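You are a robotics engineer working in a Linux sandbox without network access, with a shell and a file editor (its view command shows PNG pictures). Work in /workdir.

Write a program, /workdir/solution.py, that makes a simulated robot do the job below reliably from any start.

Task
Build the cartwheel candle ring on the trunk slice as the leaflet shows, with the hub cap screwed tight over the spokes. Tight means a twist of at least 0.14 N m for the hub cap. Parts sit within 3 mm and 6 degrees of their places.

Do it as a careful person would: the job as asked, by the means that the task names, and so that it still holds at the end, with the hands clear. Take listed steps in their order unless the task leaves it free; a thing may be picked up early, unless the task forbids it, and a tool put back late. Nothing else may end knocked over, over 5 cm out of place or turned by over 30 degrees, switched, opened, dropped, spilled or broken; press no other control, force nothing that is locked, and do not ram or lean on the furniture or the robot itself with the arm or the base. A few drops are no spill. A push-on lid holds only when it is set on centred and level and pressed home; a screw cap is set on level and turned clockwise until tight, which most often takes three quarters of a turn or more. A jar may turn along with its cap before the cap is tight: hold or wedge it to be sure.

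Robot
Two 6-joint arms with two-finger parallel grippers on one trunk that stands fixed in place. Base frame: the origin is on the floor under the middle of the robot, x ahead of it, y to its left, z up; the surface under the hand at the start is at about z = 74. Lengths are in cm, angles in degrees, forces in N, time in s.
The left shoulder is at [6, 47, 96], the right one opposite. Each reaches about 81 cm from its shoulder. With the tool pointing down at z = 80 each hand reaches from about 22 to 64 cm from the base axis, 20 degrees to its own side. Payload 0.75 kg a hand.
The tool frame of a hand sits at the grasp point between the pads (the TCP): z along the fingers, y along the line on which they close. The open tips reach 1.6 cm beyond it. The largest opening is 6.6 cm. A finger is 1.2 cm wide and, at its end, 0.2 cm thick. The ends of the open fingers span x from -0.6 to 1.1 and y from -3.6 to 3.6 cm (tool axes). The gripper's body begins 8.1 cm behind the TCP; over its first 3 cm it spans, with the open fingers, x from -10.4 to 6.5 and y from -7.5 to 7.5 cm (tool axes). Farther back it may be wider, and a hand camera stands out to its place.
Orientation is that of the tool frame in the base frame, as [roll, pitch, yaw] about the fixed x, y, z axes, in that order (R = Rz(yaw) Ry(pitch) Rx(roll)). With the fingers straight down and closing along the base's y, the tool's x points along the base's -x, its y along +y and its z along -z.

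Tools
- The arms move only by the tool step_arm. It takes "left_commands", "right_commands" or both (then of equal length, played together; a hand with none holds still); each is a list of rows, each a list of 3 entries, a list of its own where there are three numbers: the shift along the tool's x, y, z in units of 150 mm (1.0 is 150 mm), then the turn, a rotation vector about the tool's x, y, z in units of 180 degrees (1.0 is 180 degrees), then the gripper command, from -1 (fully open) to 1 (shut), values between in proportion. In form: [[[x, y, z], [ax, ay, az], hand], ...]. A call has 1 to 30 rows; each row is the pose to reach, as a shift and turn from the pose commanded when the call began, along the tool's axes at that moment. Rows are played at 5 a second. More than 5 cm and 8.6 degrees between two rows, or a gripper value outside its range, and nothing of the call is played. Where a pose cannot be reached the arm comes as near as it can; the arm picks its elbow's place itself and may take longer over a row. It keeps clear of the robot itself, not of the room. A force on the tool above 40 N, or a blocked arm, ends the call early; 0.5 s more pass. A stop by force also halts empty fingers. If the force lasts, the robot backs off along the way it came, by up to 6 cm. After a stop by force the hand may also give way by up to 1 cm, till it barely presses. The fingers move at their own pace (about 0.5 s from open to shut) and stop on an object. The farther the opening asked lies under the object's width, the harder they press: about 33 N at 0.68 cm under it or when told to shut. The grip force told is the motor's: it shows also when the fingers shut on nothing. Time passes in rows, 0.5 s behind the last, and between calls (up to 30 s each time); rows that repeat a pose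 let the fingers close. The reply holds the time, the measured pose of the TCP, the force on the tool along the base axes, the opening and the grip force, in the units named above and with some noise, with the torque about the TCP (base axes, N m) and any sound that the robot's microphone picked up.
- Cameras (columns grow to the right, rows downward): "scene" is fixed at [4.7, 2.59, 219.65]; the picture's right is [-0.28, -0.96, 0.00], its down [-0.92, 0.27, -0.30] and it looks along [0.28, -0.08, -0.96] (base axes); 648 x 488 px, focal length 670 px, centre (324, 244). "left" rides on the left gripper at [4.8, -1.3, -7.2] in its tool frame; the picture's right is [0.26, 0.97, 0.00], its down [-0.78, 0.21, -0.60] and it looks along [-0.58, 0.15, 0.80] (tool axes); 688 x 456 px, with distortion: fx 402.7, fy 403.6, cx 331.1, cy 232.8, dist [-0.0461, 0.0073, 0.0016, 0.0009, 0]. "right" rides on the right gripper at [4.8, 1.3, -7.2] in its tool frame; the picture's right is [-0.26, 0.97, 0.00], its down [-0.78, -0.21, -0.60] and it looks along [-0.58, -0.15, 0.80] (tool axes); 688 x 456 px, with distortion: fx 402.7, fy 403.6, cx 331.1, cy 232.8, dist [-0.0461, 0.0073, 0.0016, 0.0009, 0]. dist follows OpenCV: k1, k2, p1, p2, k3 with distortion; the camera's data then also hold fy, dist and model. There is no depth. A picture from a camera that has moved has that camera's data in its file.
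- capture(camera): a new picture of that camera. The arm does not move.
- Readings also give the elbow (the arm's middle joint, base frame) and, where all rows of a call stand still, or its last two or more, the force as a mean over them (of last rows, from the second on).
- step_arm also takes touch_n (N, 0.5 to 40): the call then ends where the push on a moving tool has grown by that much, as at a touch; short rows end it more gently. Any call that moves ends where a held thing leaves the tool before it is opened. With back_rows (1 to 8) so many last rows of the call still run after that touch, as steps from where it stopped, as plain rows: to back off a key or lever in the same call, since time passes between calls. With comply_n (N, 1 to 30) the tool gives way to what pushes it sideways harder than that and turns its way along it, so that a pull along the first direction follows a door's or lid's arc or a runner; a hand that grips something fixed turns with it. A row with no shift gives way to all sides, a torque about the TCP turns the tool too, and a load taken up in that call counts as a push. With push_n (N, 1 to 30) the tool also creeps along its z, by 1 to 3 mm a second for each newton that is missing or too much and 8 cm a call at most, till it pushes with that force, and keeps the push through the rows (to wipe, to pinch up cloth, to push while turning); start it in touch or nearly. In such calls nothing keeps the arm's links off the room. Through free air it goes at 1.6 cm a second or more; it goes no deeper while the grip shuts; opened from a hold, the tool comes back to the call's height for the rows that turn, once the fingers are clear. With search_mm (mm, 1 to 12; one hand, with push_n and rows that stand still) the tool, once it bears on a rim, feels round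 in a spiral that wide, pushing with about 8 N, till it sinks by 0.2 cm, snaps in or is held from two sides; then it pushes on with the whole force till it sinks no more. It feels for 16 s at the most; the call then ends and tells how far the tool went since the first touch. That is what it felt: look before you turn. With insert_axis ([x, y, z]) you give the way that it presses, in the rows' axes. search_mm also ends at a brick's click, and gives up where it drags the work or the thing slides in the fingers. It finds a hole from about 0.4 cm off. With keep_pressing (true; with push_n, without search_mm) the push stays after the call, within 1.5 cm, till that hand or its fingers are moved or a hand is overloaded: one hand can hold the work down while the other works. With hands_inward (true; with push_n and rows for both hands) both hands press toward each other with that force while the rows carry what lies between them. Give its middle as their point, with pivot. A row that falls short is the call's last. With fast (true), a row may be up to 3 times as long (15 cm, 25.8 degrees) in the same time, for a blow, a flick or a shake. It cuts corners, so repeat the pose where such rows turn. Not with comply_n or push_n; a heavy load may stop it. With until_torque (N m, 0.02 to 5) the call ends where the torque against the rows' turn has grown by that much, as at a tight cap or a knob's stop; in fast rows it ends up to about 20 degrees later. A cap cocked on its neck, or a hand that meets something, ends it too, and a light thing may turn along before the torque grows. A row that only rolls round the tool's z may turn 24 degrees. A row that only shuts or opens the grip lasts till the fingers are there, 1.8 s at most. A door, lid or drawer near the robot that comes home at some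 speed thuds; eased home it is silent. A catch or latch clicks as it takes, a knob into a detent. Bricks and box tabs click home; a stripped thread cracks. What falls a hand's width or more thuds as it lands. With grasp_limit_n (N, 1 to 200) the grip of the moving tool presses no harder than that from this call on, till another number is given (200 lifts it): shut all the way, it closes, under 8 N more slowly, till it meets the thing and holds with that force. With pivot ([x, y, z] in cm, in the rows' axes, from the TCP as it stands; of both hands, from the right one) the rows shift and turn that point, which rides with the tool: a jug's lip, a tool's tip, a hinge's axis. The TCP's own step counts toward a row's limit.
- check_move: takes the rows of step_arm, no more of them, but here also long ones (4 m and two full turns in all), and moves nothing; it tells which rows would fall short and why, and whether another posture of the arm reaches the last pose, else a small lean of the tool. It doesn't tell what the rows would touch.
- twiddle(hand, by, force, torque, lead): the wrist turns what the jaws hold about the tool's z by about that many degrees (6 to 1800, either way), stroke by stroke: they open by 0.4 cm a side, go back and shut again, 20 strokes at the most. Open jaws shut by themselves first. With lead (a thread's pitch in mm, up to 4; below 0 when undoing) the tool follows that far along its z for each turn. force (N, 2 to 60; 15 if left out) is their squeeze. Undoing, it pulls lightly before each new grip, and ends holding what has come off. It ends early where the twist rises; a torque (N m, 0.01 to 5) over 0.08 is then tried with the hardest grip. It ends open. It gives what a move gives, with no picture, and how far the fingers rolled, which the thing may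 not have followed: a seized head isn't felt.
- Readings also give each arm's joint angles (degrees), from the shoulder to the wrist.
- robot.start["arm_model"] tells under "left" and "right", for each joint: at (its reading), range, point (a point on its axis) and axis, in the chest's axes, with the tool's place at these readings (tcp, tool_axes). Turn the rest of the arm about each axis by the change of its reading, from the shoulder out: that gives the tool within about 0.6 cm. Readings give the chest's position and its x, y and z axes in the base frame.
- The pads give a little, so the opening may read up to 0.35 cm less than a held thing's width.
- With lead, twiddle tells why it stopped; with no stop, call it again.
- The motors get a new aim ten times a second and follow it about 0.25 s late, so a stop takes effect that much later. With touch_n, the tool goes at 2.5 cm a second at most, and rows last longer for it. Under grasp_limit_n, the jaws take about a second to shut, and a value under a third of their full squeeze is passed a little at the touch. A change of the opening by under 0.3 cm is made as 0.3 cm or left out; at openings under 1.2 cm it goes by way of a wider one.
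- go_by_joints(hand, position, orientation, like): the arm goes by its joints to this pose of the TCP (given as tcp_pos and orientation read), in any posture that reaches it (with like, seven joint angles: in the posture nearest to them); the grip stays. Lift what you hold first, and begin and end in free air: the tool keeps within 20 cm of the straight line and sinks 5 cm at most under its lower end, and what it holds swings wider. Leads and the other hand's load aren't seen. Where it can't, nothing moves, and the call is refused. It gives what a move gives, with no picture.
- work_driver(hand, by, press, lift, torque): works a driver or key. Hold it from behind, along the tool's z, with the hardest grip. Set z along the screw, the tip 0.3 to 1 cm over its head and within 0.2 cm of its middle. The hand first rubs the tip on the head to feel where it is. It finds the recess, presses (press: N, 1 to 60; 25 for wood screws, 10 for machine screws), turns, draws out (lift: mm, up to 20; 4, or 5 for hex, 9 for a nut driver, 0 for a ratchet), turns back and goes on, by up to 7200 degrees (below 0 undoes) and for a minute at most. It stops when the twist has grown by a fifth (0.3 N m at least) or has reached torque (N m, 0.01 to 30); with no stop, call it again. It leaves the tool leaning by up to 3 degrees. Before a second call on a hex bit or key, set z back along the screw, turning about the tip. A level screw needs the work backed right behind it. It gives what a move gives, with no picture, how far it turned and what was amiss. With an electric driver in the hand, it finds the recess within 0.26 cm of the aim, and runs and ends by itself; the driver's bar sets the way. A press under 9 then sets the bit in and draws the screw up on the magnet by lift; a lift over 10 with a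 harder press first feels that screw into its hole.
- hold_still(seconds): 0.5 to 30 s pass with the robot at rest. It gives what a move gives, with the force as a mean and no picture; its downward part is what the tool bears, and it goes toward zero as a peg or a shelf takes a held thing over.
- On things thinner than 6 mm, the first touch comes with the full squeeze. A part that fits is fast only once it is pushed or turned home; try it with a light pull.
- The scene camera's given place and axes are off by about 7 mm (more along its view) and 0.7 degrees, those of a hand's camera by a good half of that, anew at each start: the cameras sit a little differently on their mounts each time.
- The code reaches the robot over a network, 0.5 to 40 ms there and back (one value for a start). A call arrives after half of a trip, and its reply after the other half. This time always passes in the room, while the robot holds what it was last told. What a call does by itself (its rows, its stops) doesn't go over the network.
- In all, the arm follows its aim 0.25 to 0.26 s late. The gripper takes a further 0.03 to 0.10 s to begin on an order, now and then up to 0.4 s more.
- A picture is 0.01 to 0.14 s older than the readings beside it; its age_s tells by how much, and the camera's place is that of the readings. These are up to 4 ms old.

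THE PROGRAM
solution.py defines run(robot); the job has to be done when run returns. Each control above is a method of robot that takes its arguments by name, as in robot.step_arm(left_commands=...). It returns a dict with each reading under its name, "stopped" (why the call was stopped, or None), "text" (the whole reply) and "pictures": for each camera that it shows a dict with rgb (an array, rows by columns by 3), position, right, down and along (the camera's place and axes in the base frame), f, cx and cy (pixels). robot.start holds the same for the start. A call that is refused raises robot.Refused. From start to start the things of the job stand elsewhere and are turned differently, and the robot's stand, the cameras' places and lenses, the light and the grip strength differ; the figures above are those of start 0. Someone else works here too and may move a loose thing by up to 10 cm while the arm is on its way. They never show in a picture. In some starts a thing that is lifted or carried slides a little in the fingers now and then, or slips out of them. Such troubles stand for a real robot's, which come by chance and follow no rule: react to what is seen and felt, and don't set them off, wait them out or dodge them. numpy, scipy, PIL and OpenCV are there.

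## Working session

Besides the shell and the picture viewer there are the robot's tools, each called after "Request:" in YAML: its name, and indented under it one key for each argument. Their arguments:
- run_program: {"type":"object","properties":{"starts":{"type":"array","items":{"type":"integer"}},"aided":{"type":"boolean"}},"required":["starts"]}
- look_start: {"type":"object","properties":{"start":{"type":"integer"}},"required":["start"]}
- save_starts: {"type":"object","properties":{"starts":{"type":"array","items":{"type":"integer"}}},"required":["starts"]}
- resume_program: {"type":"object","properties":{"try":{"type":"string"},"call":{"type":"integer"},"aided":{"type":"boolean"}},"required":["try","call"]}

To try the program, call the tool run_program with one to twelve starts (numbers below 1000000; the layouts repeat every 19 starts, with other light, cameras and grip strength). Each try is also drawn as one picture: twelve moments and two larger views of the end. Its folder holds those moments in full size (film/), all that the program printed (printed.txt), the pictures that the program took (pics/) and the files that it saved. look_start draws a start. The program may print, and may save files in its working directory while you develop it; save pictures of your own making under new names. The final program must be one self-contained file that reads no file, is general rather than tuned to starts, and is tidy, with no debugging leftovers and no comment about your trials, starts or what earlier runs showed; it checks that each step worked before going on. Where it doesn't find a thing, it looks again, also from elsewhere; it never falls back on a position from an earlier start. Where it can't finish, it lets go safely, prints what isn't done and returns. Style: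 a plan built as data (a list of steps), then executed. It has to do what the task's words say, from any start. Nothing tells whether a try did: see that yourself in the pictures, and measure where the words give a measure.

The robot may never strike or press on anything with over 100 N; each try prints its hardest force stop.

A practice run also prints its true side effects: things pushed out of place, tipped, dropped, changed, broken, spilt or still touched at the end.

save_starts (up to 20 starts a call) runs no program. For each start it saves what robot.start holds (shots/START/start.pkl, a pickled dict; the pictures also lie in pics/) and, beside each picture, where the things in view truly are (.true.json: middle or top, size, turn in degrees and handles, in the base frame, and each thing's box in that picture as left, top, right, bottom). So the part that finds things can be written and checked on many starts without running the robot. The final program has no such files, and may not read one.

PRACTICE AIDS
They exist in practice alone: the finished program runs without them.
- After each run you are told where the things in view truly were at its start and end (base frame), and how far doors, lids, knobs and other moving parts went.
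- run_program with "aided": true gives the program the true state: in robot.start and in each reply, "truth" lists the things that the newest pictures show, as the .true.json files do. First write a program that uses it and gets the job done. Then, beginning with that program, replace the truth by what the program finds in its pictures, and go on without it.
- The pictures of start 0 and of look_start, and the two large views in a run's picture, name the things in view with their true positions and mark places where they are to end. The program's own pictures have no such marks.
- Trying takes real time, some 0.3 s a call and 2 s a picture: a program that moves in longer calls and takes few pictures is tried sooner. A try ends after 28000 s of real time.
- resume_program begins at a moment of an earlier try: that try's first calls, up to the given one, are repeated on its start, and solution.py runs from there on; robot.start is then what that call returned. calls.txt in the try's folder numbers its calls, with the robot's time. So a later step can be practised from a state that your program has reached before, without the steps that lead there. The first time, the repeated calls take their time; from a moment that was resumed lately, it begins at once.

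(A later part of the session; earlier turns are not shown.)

```bash
cd /workdir && cat src/c_vision.py src/d_arm.py
```

```text
# ---------------------------------------------------------------------------- pictures

CELL = 0.4
BENCH = np.stack(np.meshgrid(np.arange(10, 104, CELL), np.arange(-84, 68, CELL), indexing='ij'), -1)
SIGHT_STEPS = np.cumsum(np.linspace(0.05, 0.6, 26))

Fit = namedtuple('Fit', 'pose information score support')


class View:
    """A hand camera's picture, with the arm's joint readings and its fingers masked out."""

    def __init__(self, picture, joints):
        self.joints = joints
        self.focal = np.array([picture['f'], picture.get('fy', picture['f'])])
        self.centre = np.array([picture['cx'], picture['cy']])
        self.distortion = np.array(picture.get('dist', np.zeros(5)), float)
        self.image = cv2.GaussianBlur(np.asarray(picture['rgb'], np.float32), (0, 0), 0.8)
        self.size = np.array(self.image.shape[1::-1])
        self.slopes = [cv2.Sobel(self.image, -1, *order, scale=1 / 8) for order in ((1, 0), (0, 1))]
        self.level = cv2.GaussianBlur(self.image.mean(2), (0, 0), 4) + 0.15 * np.percentile(self.image[::4, ::4], 90)
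        self.open = np.ones(self.image.shape[:2], np.uint8)
        self.colours = {}

    def project(self, points):
        x, y = np.moveaxis(points[..., :2] / np.maximum(points[..., 2:], 0.3), -1, 0)
        k1, k2, p1, p2, k3 = self.distortion
        r = np.minimum(x * x + y * y, 3)
        gain = 1 + r * (k1 + r * (k2 + r * k3))
        return self.centre + self.focal * np.stack([x * gain + 2 * p1 * x * y + p2 * (r + 2 * x * x),
                                                    y * gain + 2 * p2 * x * y + p1 * (r + 2 * y * y)], -1)

    def mask(self, hulls, margin):
        """Leaves out what convex pieces, given in the camera's frame, cover."""
        for hull in hulls:
            points = np.vstack([hull + part * (np.roll(hull, k, 0) - hull)
                                for k in range(1, len(hull)) for part in (0, 0.25, 0.5)])
            pixels = np.clip(self.project(points[points[:, 2] > 0.8]), -3000, 3000).astype(np.int32)
            cv2.fillConvexPoly(self.open, cv2.convexHull(pixels), 0)
        self.open = cv2.erode(self.open, np.ones((2 * margin + 1, 2 * margin + 1), np.uint8))

    def rays(self, pixels):
        matrix = np.array([[self.focal[0], 0, self.centre[0]], [0, self.focal[1], self.centre[1]], [0, 0, 1]])
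        flat = cv2.undistortPoints(np.array(pixels, float).reshape(-1, 1, 2), matrix, self.distortion)
        return np.c_[flat[:, 0], np.ones(len(flat))]

    def hide(self, shape, pose):
        """Leaves out what a part in the fingers covers."""
        rows, columns = [np.linspace(4, size - 5, size // 8) for size in self.size[::-1]]
        points = self.rays(lattice(rows, columns)[:, ::-1])[:, None] * np.arange(3, 20, 0.3)[:, None]
        free = distance_from([(shape, pose)], points, 1).min(1).reshape(len(rows), len(columns)) > 0.2
        self.open &= cv2.resize(np.uint8(free), tuple(self.size), interpolation=cv2.INTER_NEAREST)

    def clearest(self):
        """The line of sight through the middle of the widest part of the picture that is left."""
        depth = ndimage.distance_transform_edt(np.pad(self.open[::4, ::4], 1))
        return self.rays(4 * np.array(np.unravel_index(depth.argmax(), depth.shape)[::-1]))[0]

    def sample(self, image, points):
        """An image's values where a 2-d array of points shows, and zero outside the picture."""
        return cv2.remap(image, self.project(points).astype(np.float32), None, cv2.INTER_LINEAR)

    # Finding by colour

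    def classify(self):
        """Sorts the pixels by their colour as compared with the table's green."""
        logs = np.log(self.image + 6)
        tones = np.dstack([logs[..., 0] - logs[..., 1], logs[..., 2] - logs[..., 1], logs.mean(2)])
        samples, green = tones[::4, ::4][self.open[::4, ::4] > 0], np.array([-0.15, -0.2, 4.4])
        for window in (0.14, 0.08):
            near = samples[(norm(samples[:, :2] - green[:2], axis=1) < window) & (samples[:, 2] > 3.4)]
            green = np.median(near, 0) if len(near) > 200 else green
        red, blue, light = np.moveaxis(tones - green, 2, 0)
        classes = {'table': (abs(red) < 0.12) & (abs(blue + 0.05) < 0.15) & (light < 0.5),
                   'cream': (abs(red - 0.28) < 0.11) & (abs(blue) < 0.13) & (light > -0.5),
                   'orange': (red > 0.36) & (blue < -0.11) & (red + blue < 0.42),
                   'brown': (red + blue > 0.4) & (abs(red - 0.7) < 0.3),
                   'red': (red > 0.95) & (blue > -0.2),
                   'grey': (red < 0.36) & (blue > 0.08) & (light < 0.3),
                   'seen': True}
        self.colours = {name: np.float32(pixels & (self.open > 0)) for name, pixels in classes.items()}

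    def shows(self, colour, points):
        if not self.colours:
            self.classify()
        return self.sample(self.colours[colour], points)

    def share(self, colour, points):
        return self.shows(colour, points[None]).mean()

    def bench(self, colour, camera, z):
        """How far each cell of the bench shows a colour, at the height z."""
        return self.shows(colour, move(inv(camera), np.dstack([BENCH, np.full(BENCH.shape[:2], z)])))

    def search(self, shape, camera, floor, least=0.65):
        """The places, as (score, pose), where a shape seems to stand on the height floor."""
        heights, layer = np.unique(shape.core[:, 2], return_inverse=True)
        colour = np.array([self.bench(shape.colour, camera, floor + z) for z in heights])
        table = np.maximum(*[self.bench('table', camera, floor + z) for z in (0, shape.height)])
        seen = self.bench('seen', camera, floor)
        best = np.zeros(seen.shape), np.zeros(seen.shape)
        for turn in shape.turns:
            core, ring = [np.rint(points[:, :2] @ rz(turn)[:2, :2].T / CELL).astype(int)
                          for points in (shape.core, shape.ring)]
            probes = [shifted(colour[layer[k]], core[k]) for k in range(0, len(core), len(core) // 5)]
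            cells = np.argwhere(sum(probes) > 0.55 * len(probes))
            inside, around = [tuple(np.clip(cells[:, None] + offsets, 0, np.array(seen.shape) - 1).T)
                              for offsets in (core, ring)]
            filled = colour[(layer[:, None], *inside)].mean(0) / np.maximum(seen[inside].mean(0), 0.75)
            framed = table[around].mean(0) / np.maximum(seen[around].mean(0), 0.85)
            score = np.minimum(filled, 1) * np.sqrt(np.minimum(framed, 1))
            better = score > best[0][tuple(cells.T)]
            best[0][tuple(cells[better].T)], best[1][tuple(cells[better].T)] = score[better], turn
        peaks = (best[0] > least) & (best[0] >= ndimage.maximum_filter(best[0], 9))
        found = []
        for cell in sorted(map(tuple, np.argwhere(peaks)), key=lambda cell: -best[0][cell]):
            if all(norm(BENCH[cell] - pose[:2, 3]) > 2 for _, pose in found):
                found.append((best[0][cell], frame(rz(best[1][cell]), [*BENCH[cell], floor])))
        return found

    # Measuring by edges

    def linearise(self, pose, edges):
        """Pixels and normals of edge samples, and how a twist of the shape moves them across."""
        points = move(pose, edges[:, :3])
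        pixels = self.project(points)
        tangents = (self.project(points + 0.02 * edges[:, 3:6] @ pose[:3, :3].T) - pixels) / 0.02
        lengths = norm(tangents, axis=1) + 1e-9
        normals = np.c_[-tangents[:, 1], tangents[:, 0]] / lengths[:, None]
        shifts = np.stack([((self.project(points + 0.02 * axis) - pixels) * normals).sum(1) / 0.02
                           for axis in pose[:3, :3].T], 1)
        usable = (lengths * points[:, 2] > 0.25 * self.focal[0]) & (points[:, 2] > 2)
        return pixels, normals, np.c_[shifts, np.cross(edges[:, :3], shifts)], usable

    def visible_edges(self, shape, pose, others=()):
        """The edge samples that neither the shape itself, the fingers nor the others hide."""
        eye = inv(pose)[:3, 3]
        edges = shape.edges(eye)
        pixels, _, _, usable = self.linearise(pose, edges)
        usable &= (pixels > 4).all(1) & (pixels < self.size - 5).all(1)
        usable[usable] = self.open[tuple(pixels[usable].astype(int).T[::-1])] > 0
        edges = edges[usable]
        sight = eye - edges[:, :3]
        sight = edges[:, None, :3] + (sight / norm(sight, axis=1)[:, None])[:, None] * SIGHT_STEPS[:, None]
        clear = (shape.distance(sight) > -0.012) & (distance_from(others, move(pose, sight), 1) > -0.012)
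        return edges[clear.all(1)]

    def profile(self, pixels, normals, contrast, reach):
        """Along each normal: the picture's slope, and how much it looks like the edge (0 to 1)."""
        spots = (pixels[:, None] + normals[:, None] * np.arange(-reach, reach + 1)[:, None]).astype(np.float32)
        dx, dy, level = [cv2.remap(image, spots, None, cv2.INTER_LINEAR) for image in (*self.slopes, self.level)]
        nx, ny = normals.T[..., None, None]
        across, along = dx * nx + dy * ny, dx * ny - dy * nx
        slope, wrong = norm(across, axis=2), (across * CONTRASTS[contrast.astype(int), None]).sum(2) < 0
        strength = np.maximum(slope - 1.5 * norm(along, axis=2), 0) * ~wrong / np.maximum(level, 1)
        return slope, strength ** 2 / (strength ** 2 + 0.01)

    def match(self, pixels, normals, contrast, reach):
        """How far off, in pixels, the likeliest edge lies from each sample, and its weight."""
        slope, likeness = self.profile(pixels, normals, contrast, reach + 1)
        offsets, rows = np.arange(-reach, reach + 1), np.arange(len(pixels))
        likeness = likeness[:, 1:-1] * (slope[:, 1:-1] >= slope[:, :-2]) * (slope[:, 1:-1] > slope[:, 2:])
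        peak = (likeness * np.exp(-0.5 * (offsets / reach) ** 2)).argmax(1)
        before, at, after = [slope[rows, peak + k] for k in range(3)]
        fraction = 0.5 * (before - after) / np.minimum(before - 2 * at + after, -1e-6)
        return offsets[peak] + np.clip(fraction, -0.5, 0.5), likeness[rows, peak]

    def coarse_step(self, edges, pose, offset, prior, scope):
        """The twist that lays most samples on edges, found by narrowing down random trials."""
        pixels, normals, jacobian, _ = self.linearise(pose, edges)
        reach = int(np.clip(3 * np.sqrt(((jacobian @ scope) * jacobian).sum(1).max()), 4, 70))
        likeness = np.pad(self.profile(pixels, normals, edges[:, 6], reach)[1], ((0, 0), (1, 1)))
        random, step = np.random.default_rng(0), np.zeros(6)
        for _ in range(6):
            blur = max(0.2 * np.sqrt(((jacobian @ scope) * jacobian).sum(1).mean()), 0.7)
            blurred = ndimage.gaussian_filter1d(ndimage.maximum_filter1d(likeness, 2 * int(blur) + 1), blur)
            trials = step + random.standard_normal((1000, 6)) @ np.linalg.cholesky(scope).T
            columns = np.clip(np.rint(trials @ jacobian.T).astype(int) + reach + 1, 0, 2 * reach + 2)
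            scores = blurred[np.arange(len(edges)), columns].sum(1)
            scores -= (((trials + offset) @ prior) * (trials + offset)).sum(1)
            best = trials[np.argsort(-scores)[:40]]
            step, scope = best[:10].mean(0), np.cov(best.T) + 0.08 * scope
        return step

    def fit(self, shape, guess, scope, others=()):
        """Fits a shape's pose in the camera's frame, from a guess with the covariance scope."""
        pose, prior = guess, inv(scope)
        for narrowing in (1, 6, None):
            edges = self.visible_edges(shape, pose, others)
            if len(edges) < 8:
                return Fit(guess, np.zeros((6, 6)), 0.0, 0.0)
            if narrowing:
                few = edges[::1 + len(edges) // 300]
                pose = pose @ twist(self.coarse_step(few, pose, untwist(inv(guess) @ pose), prior, scope / narrowing))
        for reach in (5, 3, 2, 2):
            pixels, normals, jacobian, _ = self.linearise(pose, edges)
            gaps, likeness = self.match(pixels, normals, edges[:, 6], reach)
            offset, step = untwist(inv(guess) @ pose), np.zeros(6)
            for _ in range(6):
                weights = likeness / (1 + ((gaps - jacobian @ step) / (0.4 * reach)) ** 2) ** 2
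                information = jacobian.T @ (jacobian * weights[:, None])
                step = np.linalg.solve(information + prior, jacobian.T @ (weights * gaps) - prior @ offset)
            pose = pose @ twist(step)
        return Fit(pose, information, weights.mean(), weights.sum())


def shifted(cells, offset):
    """A map of the bench in which each cell holds the value of the cell at an offset from it."""
    return np.roll(cells, -offset, (0, 1))


# ---------------------------------------------------------------------------- arms

OPEN, UPPER_ARM, FOREARM, HAND_LENGTH = 6.6, np.array([6.0, 0.0, 30.0]), 30.0, 20.0
LONGEST_STRETCH = 60.1


class Arm:
    """One arm: its kinematics and the joint angles that it was last told, which rows build on."""

    def __init__(self, robot, side):
        self.robot, self.side = robot, side
        self.outward = 1 if side == 'left' else -1
        self.shoulder = np.array([6.0, 47.0 * self.outward, 96.0])
        self.limits = np.delete(robot.start['arm_model'][side]['range'], 2, 0).T
        self.limits[0, 1] = -15  # Leaning back any farther swings the elbow out into the room.
        # How far the joints stay from their aim after moving up (first row) and down (second row).
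        self.lag = np.array([[-0.13, 0.25, -0.2, -0.2, -0.35, -0.2], [0.13, 2.1, 0.8, 0.2, 0.4, 0.2]])
        self.read(robot.start)
        self.aim, self.opening, self.load = self.joints, OPEN, None
        picture = robot.start['pictures'][side]
        axes = Rotation.from_matrix(np.array([picture[axis] for axis in ('right', 'down', 'along')]).T)
        self.mount = inv(self.forward(self.joints)) @ frame(axes.as_matrix(), picture['position'])
        self.fingers = inv(self.mount)

    def forward(self, joints):
        waist, shoulder, elbow, forearm, wrist, roll = joints
        lower = rz(waist) @ ry(shoulder + elbow)
        axes = lower @ rz(forearm) @ ry(wrist) @ rz(roll)
        return frame(axes, self.shoulder + rz(waist) @ ry(shoulder) @ UPPER_ARM
                     + FOREARM * lower[:, 2] + HAND_LENGTH * axes[:, 2])

    def inverse(self, pose, longest=LONGEST_STRETCH):
        """The joint angles for a tool pose; where it is too far, those that reach toward it."""
        wrist = pose[:3, 3] - HAND_LENGTH * pose[:3, 2] - self.shoulder
        span, upper = np.clip(norm(wrist), 5, longest), norm(UPPER_ARM)
        crank = np.degrees(np.arctan2(UPPER_ARM[0], UPPER_ARM[2]))
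        bend = np.degrees(np.arccos((span ** 2 - upper ** 2 - FOREARM ** 2) / (2 * upper * FOREARM)))
        rise = np.degrees(np.arccos((span ** 2 + upper ** 2 - FOREARM ** 2) / (2 * upper * span)))
        waist, elbow = bearing(wrist), bend + crank
        shoulder = bearing([wrist[2], norm(wrist[:2])]) - rise - crank
        hand = (rz(waist) @ ry(shoulder + elbow)).T @ pose[:3, :3]
        return np.array([waist, shoulder, elbow, bearing(hand[:2, 2]), lean_of(hand),
                         bearing([-hand[2, 0], hand[2, 1]])])

    def slack(self, joints):
        """How many degrees the joints are from their limits and from the stretched wrist and elbow."""
        return min((joints - self.limits[0]).min(), (self.limits[1] - joints).min(),
                   (joints[2] - 26) / 2, (joints[4] - 13) / 2, (80 - abs(joints[3])) / 2)

    def read(self, reply):
        self.reply = reply
        axes = Rotation.from_euler('xyz', reply[self.side + '_orientation'], degrees=True).as_matrix()
        self.joints = self.inverse(frame(axes, reply[self.side + '_tcp_pos']), 60.59)
        self.width = reply[self.side + '_gripper_width']

    def jump(self, joints):
        """Goes to joint angles by an absolute move, after which the aim is known for sure."""
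        pose = self.forward(joints)
        angles = Rotation.from_matrix(pose[:3, :3]).as_euler('xyz', degrees=True)
        self.read(self.robot.go_by_joints(hand=self.side, position=pose[:3, 3].tolist(), orientation=angles.tolist()))
        self.aim = joints

    def play(self, aims, **options):
        """Plays joint aims as rows; tells whether all of them ran."""
        for first in range(0, len(aims), 30):
            start, rows = inv(self.forward(self.aim)), []
            for aim in aims[first:first + 30]:
                step = untwist(start @ self.forward(aim))
                rows.append([(step[:3] / 15).tolist(), (step[3:] / np.pi).tolist(), 1 - 2 * self.opening / OPEN])
            self.read(self.robot.step_arm(**{self.side + '_commands': rows}, **options))
            self.aim = self.joints if self.reply['stopped'] else aim
            if self.reply['stopped']:
                return False
        return True

    def rows_between(self, start, end, pace):
        """Joint aims along a straight line, with at most pace cm and 8 degrees between them."""
        count = 1
        while True:
            aims = np.linspace(start, end, count + 1)
            poses = [self.forward(aim) for aim in aims]
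            steps = np.array([untwist(inv(a) @ b) for a, b in zip(poses, poses[1:])])
            excess = max(norm(steps[:, :3], axis=1).max() / pace, np.degrees(norm(steps[:, 3:], axis=1)).max() / 8)
            if excess <= 1:
                return list(aims[1:])
            count = int(count * excess) + 1

    def aim_for(self, goal, start):
        """The aim under which the joints, coming from start against their friction, rest at goal."""
        rising = np.clip(0.5 + (goal - start) / 0.12, 0, 1)
        return goal - rising * self.lag[0] - (1 - rising) * self.lag[1]

    def go(self, route, pace=4.0, **options):
        """Moves through a list of joint angles and learns how the joints lag at its end."""
        start = self.joints
        last = self.aim_for(route[0], start) - (route[0] - start)
        aims = self.rows_between(self.aim, last, pace)
        for goal in route:
            aim, travel = self.aim_for(goal, start), goal - start
            aims += self.rows_between(last, aim, pace)
            start, last = goal, aim
        if not self.play(aims + [last], **options):
            return False
        for joint in np.flatnonzero(abs(travel) > 0.5):
            lag = self.lag[int(travel[joint] < 0)]
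            lag[joint] += 0.25 * np.clip(self.joints[joint] - last[joint] - lag[joint], -0.4, 0.4)
        return True

    def grip(self, opening, rows=3, **options):
        self.opening = opening
        return self.play([self.aim] * rows, **options)

    def snap(self, margin=6):
        view = View(self.robot.capture(camera=self.side)['pictures'][self.side], self.joints)
        if margin:
            view.mask([move(self.fingers, hull) for hull in Fingers(self.width).hulls()], margin)
        return view


class Calibration:
    """A Kalman filter over the errors of both arms and the place of the slice.

    An arm has six joint offsets and three twists: of its base, of its camera on the hand, and a
    small drift that fades as the arm moves. The last four numbers are x, y, z and yaw of the slice.
    """
    BLOCKS = {'left': 0, 'right': 24}
    JOINTS = np.diag([0.8, 0.6, 0.8, 2.0, 2.5, 2.0]) ** 2
    BASE, MOUNT, DRIFT = spread(0.35, 0.15, 0.15, 0.1), spread(0.4, 0.4, 0.35, 0.35), spread(0.04, 0.04, 0.08, 0.08)

    def __init__(self):
        self.state = np.r_[np.zeros(48), 0, 0, 77.5, 0]
        self.covariance = np.diag(np.r_[np.tile(np.r_[tuple(np.diag(part) for part in (
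            self.JOINTS, self.BASE, self.MOUNT, self.DRIFT))], 2), 0, 0, 0.5, 0])
        self.last = {}

    def errors(self, arm, state):
        joints, base, mount, drift = state[self.BLOCKS[arm.side]:][:24].reshape(4, 6)
        return joints, shift(*arm.shoulder) @ twist(base) @ shift(*-arm.shoulder), arm.mount @ twist(mount + drift)

    def camera(self, arm, joints, state=None):
        offsets, base, mount = self.errors(arm, self.state if state is None else state)
        return base @ arm.forward(joints + offsets) @ mount

    def hand(self, arm, joints):
        """Where the tool frame truly is at these joint readings."""
        return self.camera(arm, joints) @ arm.fingers

    def spindle(self, arm):
        """The frame, in the tool's, whose z is the axis of the wrist's roll."""
        return inv(self.errors(arm, self.state)[2] @ arm.fingers)

    def solver(self, arm):
        """A function that gives the joint readings at which the tool truly has a pose."""
        offsets, base, mount = self.errors(arm, self.state)
        before, after = inv(base), inv(mount @ arm.fingers)
        return lambda pose: arm.inverse(before @ pose @ after) - offsets

    def wheel(self, state=None):
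        x, y, z, yaw = (self.state if state is None else state)[48:]
        return frame(rz(yaw), (x, y, z))

    def unsettle(self, across, turn, pose=None):
        """Allows for the slice having moved, to about the pose if one is given."""
        if pose is not None:
            self.state[[48, 49, 51]] = *pose[:2, 3], bearing(pose[:, 0])
        self.covariance[[48, 49, 51], [48, 49, 51]] += across ** 2, across ** 2, turn ** 2

    def linearise(self, arm, joints, state):
        """The slice's pose in the camera's frame, and its twist for a change of the state."""
        def seen(state):
            return inv(self.camera(arm, joints, state)) @ self.wheel(state)
        pose, jacobian = seen(state), np.zeros((6, len(state)))
        for k in np.r_[self.BLOCKS[arm.side] + np.arange(24), 48:52]:
            jacobian[:, k] = untwist(inv(pose) @ seen(state + 1e-4 * (np.arange(len(state)) == k))) / 1e-4
        return pose, jacobian

    def predict(self, arm, joints):
        """Where a picture at these joint readings should show the slice, with the covariance."""
        drift = self.BLOCKS[arm.side] + np.arange(18, 24)
        kept = np.ones(len(self.state))
        kept[drift] = np.exp(-0.03 - norm(joints - self.last.get(arm.side, joints)) / 25)
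        self.last[arm.side] = joints
        self.state *= kept
        self.covariance *= np.outer(kept, kept)
        self.covariance[np.ix_(drift, drift)] += (1 - kept[drift] ** 2) * self.DRIFT
        pose, jacobian = self.linearise(arm, joints, self.state)
        return pose, jacobian @ self.covariance @ jacobian.T

    def update(self, arm, joints, fit):
        """Takes in a fit of the slice; where it is far from what was expected, the slice has moved."""
        information, state = fit.information / 4, self.state
        for round_ in range(4):
            pose, jacobian = self.linearise(arm, joints, state)
            gap = untwist(inv(pose) @ fit.pose) + jacobian @ (state - self.state)
            weight = np.linalg.solve(information @ jacobian @ self.covariance @ jacobian.T + np.eye(6), information)
            if round_ == 0 and gap @ weight @ gap > 30:
                self.unsettle(0.2 + norm(gap[:2]), 0.5 + np.degrees(abs(gap[5])))
                continue
            gain = self.covariance @ jacobian.T @ weight
            state = self.state + gain @ gap
        self.state = state
        self.covariance -= gain @ jacobian @ self.covariance
        self.covariance = (self.covariance + self.covariance.T) / 2
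```

```bash
cd /workdir && cat src/e_bench.py src/f_planning.py
```

```text
# ---------------------------------------------------------------------------- the bench

PLATFORM_FRONT, PLATFORM_TOP = 19.0, 84.0
LEAST_FIT = {RIM: 0.4, SPOKE: 0.4, CAP: 0.22, CANDLE: 0.35}
LEAST_CLOSE_FIT, LEAST_WHEEL_FIT = 0.2, 0.23
BETWEEN_FINGERS = np.array([0, -0.15, 1])
# Ways in which a held part may have moved: (trust, slide along the pads, tip between them, sideways, twirl).
SLIPS = ((1.0, 0.002, 0.02, 0.002, 0.02), (0.9, 0.02, 6, 0.002, 0.02), (0.85, 0.08, 0.8, 0.06, 0.6),
         (0.72, 0.35, 5, 0.05, 1.5), (0.66, 0.7, 14, 0.05, 5))

# A held part: its pose in the tool's frame, and the camera's clearest line of sight past it.
Load = namedtuple('Load', 'shape pose sight')


class Thing:
    """A loose part: its shape, its pose, and how well the best picture showed it."""

    def __init__(self, shape, pose, quality=0.0):
        self.shape, self.pose, self.quality = shape, pose, quality

    def outline(self):
        return move(self.pose, self.shape.outline())

    def gap(self, points):
        return distance_from([(self.shape, self.pose)], points, 9).min()


class Bench:
    """What is known of the table and the things on it, and the ways to look and move there."""

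    def __init__(self, robot):
        self.robot = robot
        self.arms = {side: Arm(robot, side) for side in ('left', 'right')}
        self.calibration = Calibration()
        self.active = self.leaflet = None
        self.loose, self.seated = [], {}
        self.green = np.zeros(BENCH.shape[:2], bool)
        self.extent = np.array([[40.0, -55.0], [60.0, 40.0]])  # Corners of what is known to be table.

    @property
    def table(self):
        return self.wheel[2, 3] - SLICE.thickness

    @property
    def wheel(self):
        return self.calibration.wheel()

    def hand(self, arm):
        return self.calibration.hand(arm, arm.joints)

    def things(self):
        return self.loose + [self.leaflet] * bool(self.leaflet)

    def obstacles(self):
        pieces = [(shape, self.wheel @ pose) for shape, pose in Wheel(self.seated.values()).pieces]
        return pieces + [(thing.shape, thing.pose) for thing in self.things()]

    # Moving

    def room(self, poses, balls, obstacles, floor=0.0):
        """The least gap between balls that ride with the tool, at some poses, and anything else."""
        points = np.array([move(pose, balls[:, :3]) for pose in poses])
        x, y, z = np.moveaxis(points, -1, 0)
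        gaps = [distance_from(obstacles, points, 8), z - self.table - floor, y - self.extent[0, 1],
                np.maximum(x - PLATFORM_FRONT, z - PLATFORM_TOP)]
        return (np.minimum.reduce(gaps) - balls[:, 3]).min()

    def balls(self, arm):
        balls = Fingers(max(arm.width, arm.opening)).balls()
        if arm.load:
            points = move(arm.load.pose, arm.load.shape.outline())
            balls = np.vstack([balls, np.c_[points, np.full(len(points), 0.3)]])
        return balls

    def use(self, arm):
        """Makes an arm the working one, with the other out of its way."""
        if self.active not in (None, arm):
            self.park(self.active)
        self.active = arm

    def park(self, arm):
        self.travel(arm, arm.inverse(self.parking(arm)))

    @staticmethod
    def parking(arm):
        return frame(downward(0), (37, 42 * arm.outward, 105))

    def drive(self, arm, route, **options):
        if not arm.go(route, **options):
            raise Failure(f'the {arm.side} arm was stopped: {arm.reply["stopped"]}')

    def ways(self, arm, goal):
        """Routes to joint angles: ever higher ones, then such that turn the wrist out in the open."""
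        solve, ends = self.calibration.solver(arm), (self.hand(arm), self.calibration.hand(arm, goal))
        clearing = solve(frame(downward(0), (42, 28 * arm.outward, self.table + 24)))
        for detour, rise in itertools.product((False, True), (0, 2, 4, 6, 8, 10, 12, 15, 18, 22, 27)):
            height = min(end[2, 3] for end in ends) + rise
            first, last = [solve(shift(z=max(height - end[2, 3], 0)) @ end) for end in ends]
            yield [first] + [np.r_[clearing[:5], end[5]] for end in (first, last) if detour] + [last]

    def travel(self, arm, goal):
        """Goes to joint angles on the first route that stays clear of everything, and above the candles."""
        balls, obstacles = self.balls(arm), self.obstacles()
        for way in self.ways(arm, goal):
            poses = [self.calibration.hand(arm, joints) for start, end in zip(way, way[1:])
                     for joints in np.linspace(start, end, 3 + int(abs(end - start).max() / 3))]
            least = min(1.2, self.room([poses[0], poses[-1]], balls, []) - 0.3)
            if self.room(poses, balls, obstacles, floor=CANDLE.height + 0.5 - least) > least > -1:
                break
        else:
            raise Failure(f'no free way for the {arm.side} arm')
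        route = [arm.joints, *way, goal]
        self.drive(arm, [joints for joints, before in zip(route[1:-1], route)
                         if min(abs(joints - before).max(), abs(joints - goal).max()) > 0.5] + [goal])
        if abs(arm.joints - goal).max() > 3:
            arm.jump(arm.aim_for(goal, goal))

    def slide(self, arm, goal, pace=1.0, **options):
        """Moves the tool to a pose along a straight line."""
        solve, start = self.calibration.solver(arm), self.hand(arm)
        step = untwist(inv(start) @ goal)
        parts = np.linspace(0, 1, 2 + int(norm(step[:3]) / 2))[1:]
        self.drive(arm, [solve(start @ twist(part * step)) for part in parts], pace=pace, **options)

    def push_on(self, arm, step, pace):
        """Carries a move on by a step, from the aim and not from the readings: the joints keep their lag."""
        solve, start = self.calibration.solver(arm), self.hand(arm)
        aim = arm.aim + solve(shift(*step) @ start) - solve(start)
        if not arm.play(arm.rows_between(arm.aim, aim, pace) + [aim]):
            raise Failure(f'the {arm.side} arm was stopped: {arm.reply["stopped"]}')

    def viewpoint(self, arm, target, distance, yaw=None, tilt=10.0, above=11.0):
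        """Joint angles at which the camera has a point in clear view, in about the attitude asked."""
        solve, balls, obstacles = self.calibration.solver(arm), self.balls(arm), self.obstacles()
        yaw = bearing(target - arm.shoulder) if yaw is None else yaw
        changes = lattice(np.arange(-180, 180, 15), np.arange(-70, 40, 7), [1, 1.25, 1.55, 1.9])
        costs = abs(changes[:, 0]) / 25 + abs(changes[:, 1]) / 12 + (changes[:, 2] - 1) * 6
        for turn, tip, farther in changes[np.argsort(costs)]:
            axes = downward(yaw + turn, tilt + tip)
            sight = move(inv(arm.fingers), (arm.load.sight if arm.load else BETWEEN_FINGERS) * distance * farther)
            pose = frame(axes, target - axes @ sight)
            if pose[2, 3] > self.table + above and arm.slack(solve(pose)) > 3 \
                    and self.room([pose], balls, obstacles, floor=CANDLE.height - 1) > 2:
                return solve(pose)
        raise Failure(f'the {arm.side} arm finds no place to look from')

    def look(self, arm, slips=SLIPS):
        """Takes a picture; a held part is measured in it and then masked out."""
        view = arm.snap()
        if arm.load:
            self.measure_load(arm, view, slips)
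            view.hide(arm.load.shape, arm.fingers @ arm.load.pose)
            arm.load = arm.load._replace(sight=view.clearest())
        return view

    def look_at(self, arm, target, distance, **attitude):
        self.use(arm)
        self.travel(arm, self.viewpoint(arm, np.array(target, float), distance, **attitude))
        return self.look(arm)

    # The slice

    def measure_wheel(self, arm, view):
        """Calibrates on the wheel, if enough of its edges are in view; tells whether it was there."""
        expected, scope = self.calibration.predict(arm, view.joints)
        wheel = Wheel(self.seated.values())
        if len(view.visible_edges(wheel, expected)) < 45:
            return all(view.share(colour, points) < 0.35 * view.share('seen', points) + 0.01
                       for colour, radii in (('table', (10, 12, 14)), ('cream', (16.5, 18)))
                       for points in [move(expected, at_heights(np.vstack([circle(r, 90) for r in radii]), 0))])
        fit = view.fit(wheel, expected, 2 * scope + spread(0.1, 0.05, 0.1, 0.4))
        if fit.score < 0.33:
            fit = max(fit, view.fit(wheel, expected, 2 * scope + spread(1.2, 0.1, 0.2, 4)), key=lambda fit: fit.score)
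        if fit.score > LEAST_WHEEL_FIT:
            self.calibration.update(arm, view.joints, fit)
        return fit.score > LEAST_WHEEL_FIT

    def find_wheel(self, arm):
        """Searches for the slice, wherever it lies and however it is turned."""
        known = self.wheel[:2, 3] if self.wheel[0, 3] else (46, 0)
        for x, y in (known, (44, 14), (44, -14), (60, 0), (50, 30), (50, -30)):
            view = self.look_at(arm, (x, y, self.table), 42, tilt=5, above=24)
            camera = self.calibration.camera(arm, view.joints)
            self.note_leaflet(view, camera)
            for _, place in view.search(SLICE, camera, self.wheel[2, 3], 0.5)[:1]:
                if self.lock_wheel(arm, self.look_at(arm, place[:3, 3], 34, tilt=5, above=18)):
                    return
        raise Failure('the trunk slice is not to be seen')

    def lock_wheel(self, arm, view):
        camera = self.calibration.camera(arm, view.joints)
        for _, place in view.search(SLICE, camera, self.wheel[2, 3], 0.5)[:1]:
            turns = bearing(self.wheel[:, 0]) + np.arange(-60, 60, 8)
            fit = max((view.fit(Wheel(self.seated.values()), inv(camera) @ place @ frame(rz(turn)),
                                spread(0.8, 1.2, 2.5, 4)) for turn in turns), key=lambda fit: fit.support)
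            if fit.score > 0.4:
                self.calibration.unsettle(5, 10, camera @ fit.pose)
                self.calibration.predict(arm, view.joints)
                self.calibration.update(arm, view.joints, fit)
                return True
        return False

    def check_wheel(self, arm):
        """Measures the wheel from above, and searches for it if it has moved."""
        view = self.look_at(arm, self.wheel[:3, 3], 24, tilt=5, above=14)
        if not self.measure_wheel(arm, view):
            self.find_wheel(arm)
        return view

    def calibrate(self, arm):
        """Looks at the slice in several attitudes, and measures the fingers against it."""
        fingers = []
        for turn, tilt, distance in ((0, 0, 32), (55, 10, 26), (25, -20, 24), (-20, 20, 26), (-55, -5, 22), (0, -10, 17)):
            self.use(arm)
            target = self.wheel[:3, 3]
            yaw = bearing(target - arm.shoulder) + turn
            self.travel(arm, self.viewpoint(arm, target, distance, yaw, tilt, above=13))
            view = arm.snap(0)
            fingers.append(view.fit(Fingers(arm.width), inv(arm.mount), spread(0.4, 0.45, 0.35, 0.35)))
            arm.fingers = max(fingers, key=lambda fit: fit.support).pose
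            view.mask([move(arm.fingers, hull) for hull in Fingers(arm.width).hulls()], 6)
            if not self.measure_wheel(arm, view):
                self.find_wheel(arm)

    # Loose parts

    def survey(self, arm, spots, turn=0):
        for x, y in spots:
            target = np.array([x, y, self.table])
            view = self.look_at(arm, target, 36, yaw=bearing(target - arm.shoulder) + turn, tilt=12, above=20)
            self.map_table(view.bench('table', self.calibration.camera(arm, view.joints), self.table) > 0.5)
            self.take_stock(arm, view)

    def map_table(self, green):
        self.green |= ndimage.binary_opening(green, iterations=3)
        patches = ndimage.label(ndimage.binary_dilation(self.green, iterations=2))[0] * self.green
        top = patches == np.bincount(patches[self.green], minlength=1).argmax()
        xs, ys = BENCH[top.sum(1) > 40, 0, 0], BENCH[0, top.sum(0) > 25, 1]
        if self.green.any() and len(xs) and len(ys):
            self.extent = np.array([np.minimum([40, -55], [xs[0], ys[0]]), np.maximum([60, 40], [xs[-1], ys[-1]])])

    def note_leaflet(self, view, camera):
        """Keeps the sighting of the leaflet that shows the most of its sides."""
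        for score, place in view.search(LEAFLET, camera, self.table, 0.72)[:1]:
            fit = view.fit(LEAFLET, inv(camera) @ place, np.diag(np.r_[0.7, 2.5, 0.1, np.radians([0.2, 0.2, 2])] ** 2))
            quality = score + fit.information[1, 1] / (fit.information[1, 1] + 1000) * (fit.score > 0.4)
            if not self.leaflet or quality > self.leaflet.quality:
                self.leaflet = Thing(LEAFLET, levelled(camera @ fit.pose), quality)

    def take_stock(self, arm, view):
        """Forgets the things whose places a view shows bare, and notes those that it shows."""
        camera = self.calibration.camera(arm, view.joints)
        self.loose = [thing for thing in self.loose
                      if view.share('table', move(inv(camera) @ thing.pose, thing.shape.core)) < 0.45]
        self.note_leaflet(view, camera)
        for shape, least in LEAST_FIT.items():
            for score, place in view.search(shape, camera, self.table, 0.8):
                fit = view.fit(shape, inv(camera) @ place, spread(0.35, 0.2, 0.3, 2.5))
                if fit.score > least:
                    seen = view.share('seen', move(fit.pose, shape.outline()))
                    quality = score * fit.score * seen ** 2 / (20 + norm(fit.pose[:3, 3]))
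                    self.note(Thing(shape, levelled(camera @ fit.pose), quality))

    def note(self, thing):
        """Adds a thing, unless it overlaps the slice or one that was seen better."""
        outline = thing.outline()
        rivals = [other for other in self.loose
                  if min(other.gap(outline), thing.gap(other.outline())) < -0.02
                  or norm(other.pose[:2, 3] - thing.pose[:2, 3]) < 1]
        on_slice = norm(outline[:, :2] - self.wheel[:2, 3], axis=1).min() < SLICE.radius - 1.5
        if not on_slice and all(other.quality < thing.quality for other in rivals):
            self.loose = [other for other in self.loose if other not in rivals] + [thing]

    def measure_thing(self, arm, view, thing):
        """Refines a thing's pose from close by; fails if it no longer lies where it was seen."""
        camera = self.calibration.camera(arm, view.joints)
        fit = view.fit(thing.shape, inv(camera) @ thing.pose, spread(0.3, 0.15, 0.3, 2))
        if fit.score < LEAST_CLOSE_FIT or view.share('table', move(fit.pose, thing.shape.core)) > 0.2:
            self.loose.remove(thing)
            raise Failure(f'the {thing.shape.name} has been moved')
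        thing.pose = levelled(camera @ fit.pose)

    def measure_load(self, arm, view, slips):
        """Measures how the held part sits in the fingers, trusting a small slip more than a large one."""
        shape, pose, _ = arm.load
        pivot, fits = adjoint(inv(pose) @ shift(*PINCH)), []
        for trust, slide, tip, sideways, twirl in slips:
            scope = np.diag(np.r_[slide, sideways, slide, np.radians([twirl, tip, twirl])] ** 2)
            fit = view.fit(shape, arm.fingers @ pose, pivot @ scope @ pivot.T)
            fits.append(fit._replace(support=trust * fit.support))
        fit = max(fits, key=lambda fit: fit.support)
        if fit.score < LEAST_CLOSE_FIT:
            raise Failure(f'the {shape.name} is not to be made out in the fingers')
        arm.load = arm.load._replace(pose=inv(arm.fingers) @ fit.pose)


# ---------------------------------------------------------------------------- grasps

# pose: the tool's, in the part's frame, as the fingers come; held: the same once they have shut.
Grasp = namedtuple('Grasp', 'cost opening pose held')
# width and force: of the grip. entry: how far over its seat the part first meets something.
# play: how far off it may be and still go in. reach: from the shoulder, for an easy seat.
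Part = namedtuple('Part', 'shape side width force entry play reach turns seats grasps')
Transfer = namedtuple('Transfer', 'cost thing turn grasp')


def grasps(opening, tips, tilts, offsets=(0,), yaws=(0,), skews=(0,), pinch=PINCH):
    """Grasps with the fingertips at the height tips, the most upright ones first."""
    found = []
    for tilt, offset, yaw, skew in lattice(tilts, offsets, yaws, skews):
        height = tips + 0.35 * np.cos(np.radians(tilt)) + 0.5 * abs(np.sin(np.radians(tilt)))
        pose, held = [frame(downward(yaw + turn, tilt), (offset, 0, height)) @ shift(*-pinch) for turn in (skew, 0)]
        cost = (tilt / 22) ** 2 + 1.2 * abs(offset - offsets[0]) + (3 + abs(skew) / 10 if skew else 0)
        found += [Grasp(cost + 4 * less, opening + abs(skew) / 25 - less, pose, held) for less in (0, 0.8)]
    return sorted(found, key=lambda grasp: grasp.cost)


TILTS = range(-48, 41, 8)
ALL_ROUND = range(0, 360, 15)
CUPS = [frame(rz(90 + 120 * k)) @ shift(CUP_CIRCLE) for k in range(3)]
RIMS = Part(RIM, 'left', 2.97, 200, 1.75, 0.12, 70, (0,), CUPS, grasps(4.8, 2.6, TILTS, yaws=ALL_ROUND))
SPOKES = Part(SPOKE, 'right', 1.2, 200, 1.22, 0.05, 57.5, (0, 180),
              [frame(rz(60 * k)) @ shift(6.79, 0, SLOT_FLOOR) for k in range(6)],
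              grasps(3.0, 0.2, TILTS, offsets=(-1.7, -0.9), skews=(0, -25, 25, -48, 48)))
HUB_CAP = Part(CAP, 'right', 3.2, 200, 1.25, 0.06, 58, ALL_ROUND, [shift(z=WHEEL_HEIGHT)],
               grasps(5.2, 0.75, TILTS, pinch=PINCH * [0, 1, 1]))
CANDLES = Part(CANDLE, 'right', 2.2, 15, 1.8, 0.07, 71, ALL_ROUND, [cup @ shift(z=WHEEL_HEIGHT) for cup in CUPS],
               grasps(4.6, 3.0, range(-56, 41, 8)))
PARTS = {part.shape: part for part in (RIMS, SPOKES, HUB_CAP, CANDLES)}
STUD_GRASPS = grasps(2.6, WHEEL_HEIGHT + 0.15, range(-56, 17, 8), yaws=ALL_ROUND)


class Planner(Bench):
    """Chooses parts, grasps and places that an arm can reach and where its gripper has room."""

    def open_seats(self, part):
        return [k for k in range(len(part.seats)) if (part.shape, k) not in self.seated]

    def seat_poses(self, part):
        return {k: self.wheel @ part.seats[k] for k in self.open_seats(part)}

    def best_hold(self, arm, part, places, tool, opening, upright=False):
        """The cheapest (cost, key, turn) for having the tool at a part in one of some places."""
        solve, holds = self.calibration.solver(arm), []
        for (key, place), turn in itertools.product(places.items(), part.turns):
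            pose = place @ frame(rz(turn)) @ tool
            joints = solve(pose)
            slack = min(arm.slack(joints), arm.slack(solve(shift(z=part.entry + 2) @ pose)))
            if slack > 2 and not (upright and lean_of(pose) < 176):
                holds.append((max(8 - slack, 0) ** 2 / 12 + abs(joints[5]) / 150 + abs(joints[3]) / 60
                              + norm(place[:2, 3] - self.wheel[:2, 3]) / 25, key, turn, pose))
        balls, obstacles = Fingers(opening).balls(), self.obstacles()
        for cost, key, turn, pose in sorted(holds, key=lambda hold: hold[0]):
            others = [piece for piece in obstacles if piece[1] is not places[key]]
            if self.room([pose, pose @ shift(z=-2), pose @ shift(z=-5)], balls, others) > 0.02:
                return cost, key, turn
        return None

    def best_seat(self, arm, part, tool):
        return self.best_hold(arm, part, self.seat_poses(part), tool, part.width + 1, upright=part is HUB_CAP)

    def best_transfer(self, arm, part, things, destination):
        """The best way to take one of some things so that destination(tool) finds a hold for it."""
        best = None
        for grasp in part.grasps:
            if best and grasp.cost + 1 > best.cost:
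                break
            end = destination(grasp.held)
            start = end and self.best_hold(arm, part, {thing: thing.pose for thing in things}, grasp.pose, grasp.opening)
            if start and (not best or grasp.cost + start[0] + end[0] < best.cost):
                best = Transfer(grasp.cost + start[0] + end[0], start[1], start[2], grasp)
        return best

    def free_spots(self, part, apart=None, lane=()):
        """Poses on the bare table, handy for a part's arm and off the slice's lane; the best first."""
        shoulder, outline, spots = self.arms[part.side].shoulder[:2], part.shape.outline()[::3], []
        others = [(thing.shape, thing.pose) for thing in self.things() if thing is not apart]
        others += [(SLICE, shift(*place, self.table + 9)) for place in (self.wheel[:2, 3], *lane)]
        low, high = self.extent + [[3, 9], [-3, -3]]
        for place in lattice(np.arange(low[0], high[0], 3.5), np.arange(low[1], high[1], 3.5)):
            reach = norm(place - shoulder)
            for turn in part.shape.turns[::9] if 32 < reach < 60 else ():
                pose = frame(rz(bearing(place - shoulder) + turn), (*place, self.table))
                points = move(pose, outline)
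                gap = distance_from(others, points, 9).min()
                if gap > 2 and (low < points[:, :2]).all() and (points[:, :2] < high).all():
                    spots.append((abs(reach - 46) / 4 - gap, pose))
        return [pose for _, pose in sorted(spots, key=lambda spot: spot[0])]

    def stud_hold(self, arm, goal):
        """The tool's pose on the slice with which an arm can pull it by its stud to a place."""
        solve, obstacles = self.calibration.solver(arm), self.obstacles()
        way, holds = shift(*goal - self.wheel[:2, 3]), []
        for grasp in STUD_GRASPS:
            ends = [solve(offset @ self.wheel @ grasp.pose) for offset in (np.eye(4), shift(z=2), way)]
            slack = min(map(arm.slack, ends))
            if slack > 0.5:
                holds.append((grasp.cost + max(8 - slack, 0) ** 2 / 12 + abs(ends[0][5]) / 40, grasp))
        for _, grasp in sorted(holds, key=lambda hold: hold[0]):
            if self.room([self.wheel @ grasp.pose], Fingers(grasp.opening).balls(), obstacles) > 0.02:
                return grasp
        return None

    def lane(self, goal):
        return np.linspace(self.wheel[:2, 3], goal, 6)

    def in_the_way(self, goal):
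        """The things that the slice would touch on its way to a place, or come too near to grasp."""
        lane = self.lane(goal)
        gaps = [norm(thing.outline()[:, None, :2] - lane, axis=2).min(0) - SLICE.radius for thing in self.loose]
        return [thing for thing, gap in zip(self.loose, gaps) if gap.min() < min(gap[0] - 0.2, 2.8)]

    def hindrances(self, part, things):
        """The loose things without one of which some arm could grasp one of the things."""
        places, loose, found = {thing: thing.pose for thing in things}, self.loose, []
        for other in loose:
            if other not in things and min(other.gap(thing.outline()) for thing in things) < 9:
                self.loose = [thing for thing in loose if thing is not other]
                if any(self.best_hold(arm, part, places, grasp.pose, grasp.opening)
                       for arm in self.arms.values() for grasp in part.grasps):
                    found.append(other)
        self.loose = loose
        return found

    def beyond_reach(self, part, step=(0, 0)):
        """How much too far from its arm a part's farthest seat would be if the slice made a step."""
        seats = list(self.seat_poses(part).values()) if part in (RIMS, CANDLES) else [self.wheel]
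        return max(norm(seat[:2, 3] + step - self.arms[part.side].shoulder[:2]) for seat in seats) - part.reach

    def best_pull(self, part):
        """The arm, and the place to which it should pull the slice for a part's seats to be in reach."""
        here, shoulder = self.wheel[:2, 3], self.arms[part.side].shoulder[:2]
        nearest = min(here[0], max(self.extent[0, 0] + 12, PLATFORM_FRONT + SLICE.radius + 1))
        pulls = []
        for step in lattice(np.arange(-20, 0.1), np.arange(-20, 20.1)):
            gain = norm(here - shoulder) - norm(here + step - shoulder)
            if here[0] + step[0] >= nearest and gain > 1.5:
                cost = (3 * max(self.beyond_reach(part, step) + 1.5, 0) + 2 * norm(step) - gain
                        + 4 * len(self.in_the_way(here + step)))
                pulls.append((cost, here + step))
        for side in sorted(self.arms, key=lambda side: side != part.side):
            if self.stud_hold(self.arms[side], here):
                for _, goal in sorted(pulls, key=lambda pull: pull[0]):
                    if norm(goal - self.arms[side].shoulder[:2]) < norm(here - self.arms[side].shoulder[:2]) \
                            and self.stud_hold(self.arms[side], goal):
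                        return self.arms[side], goal
        raise Failure(f'the slice cannot be brought within reach for a {part.shape.name}')
```

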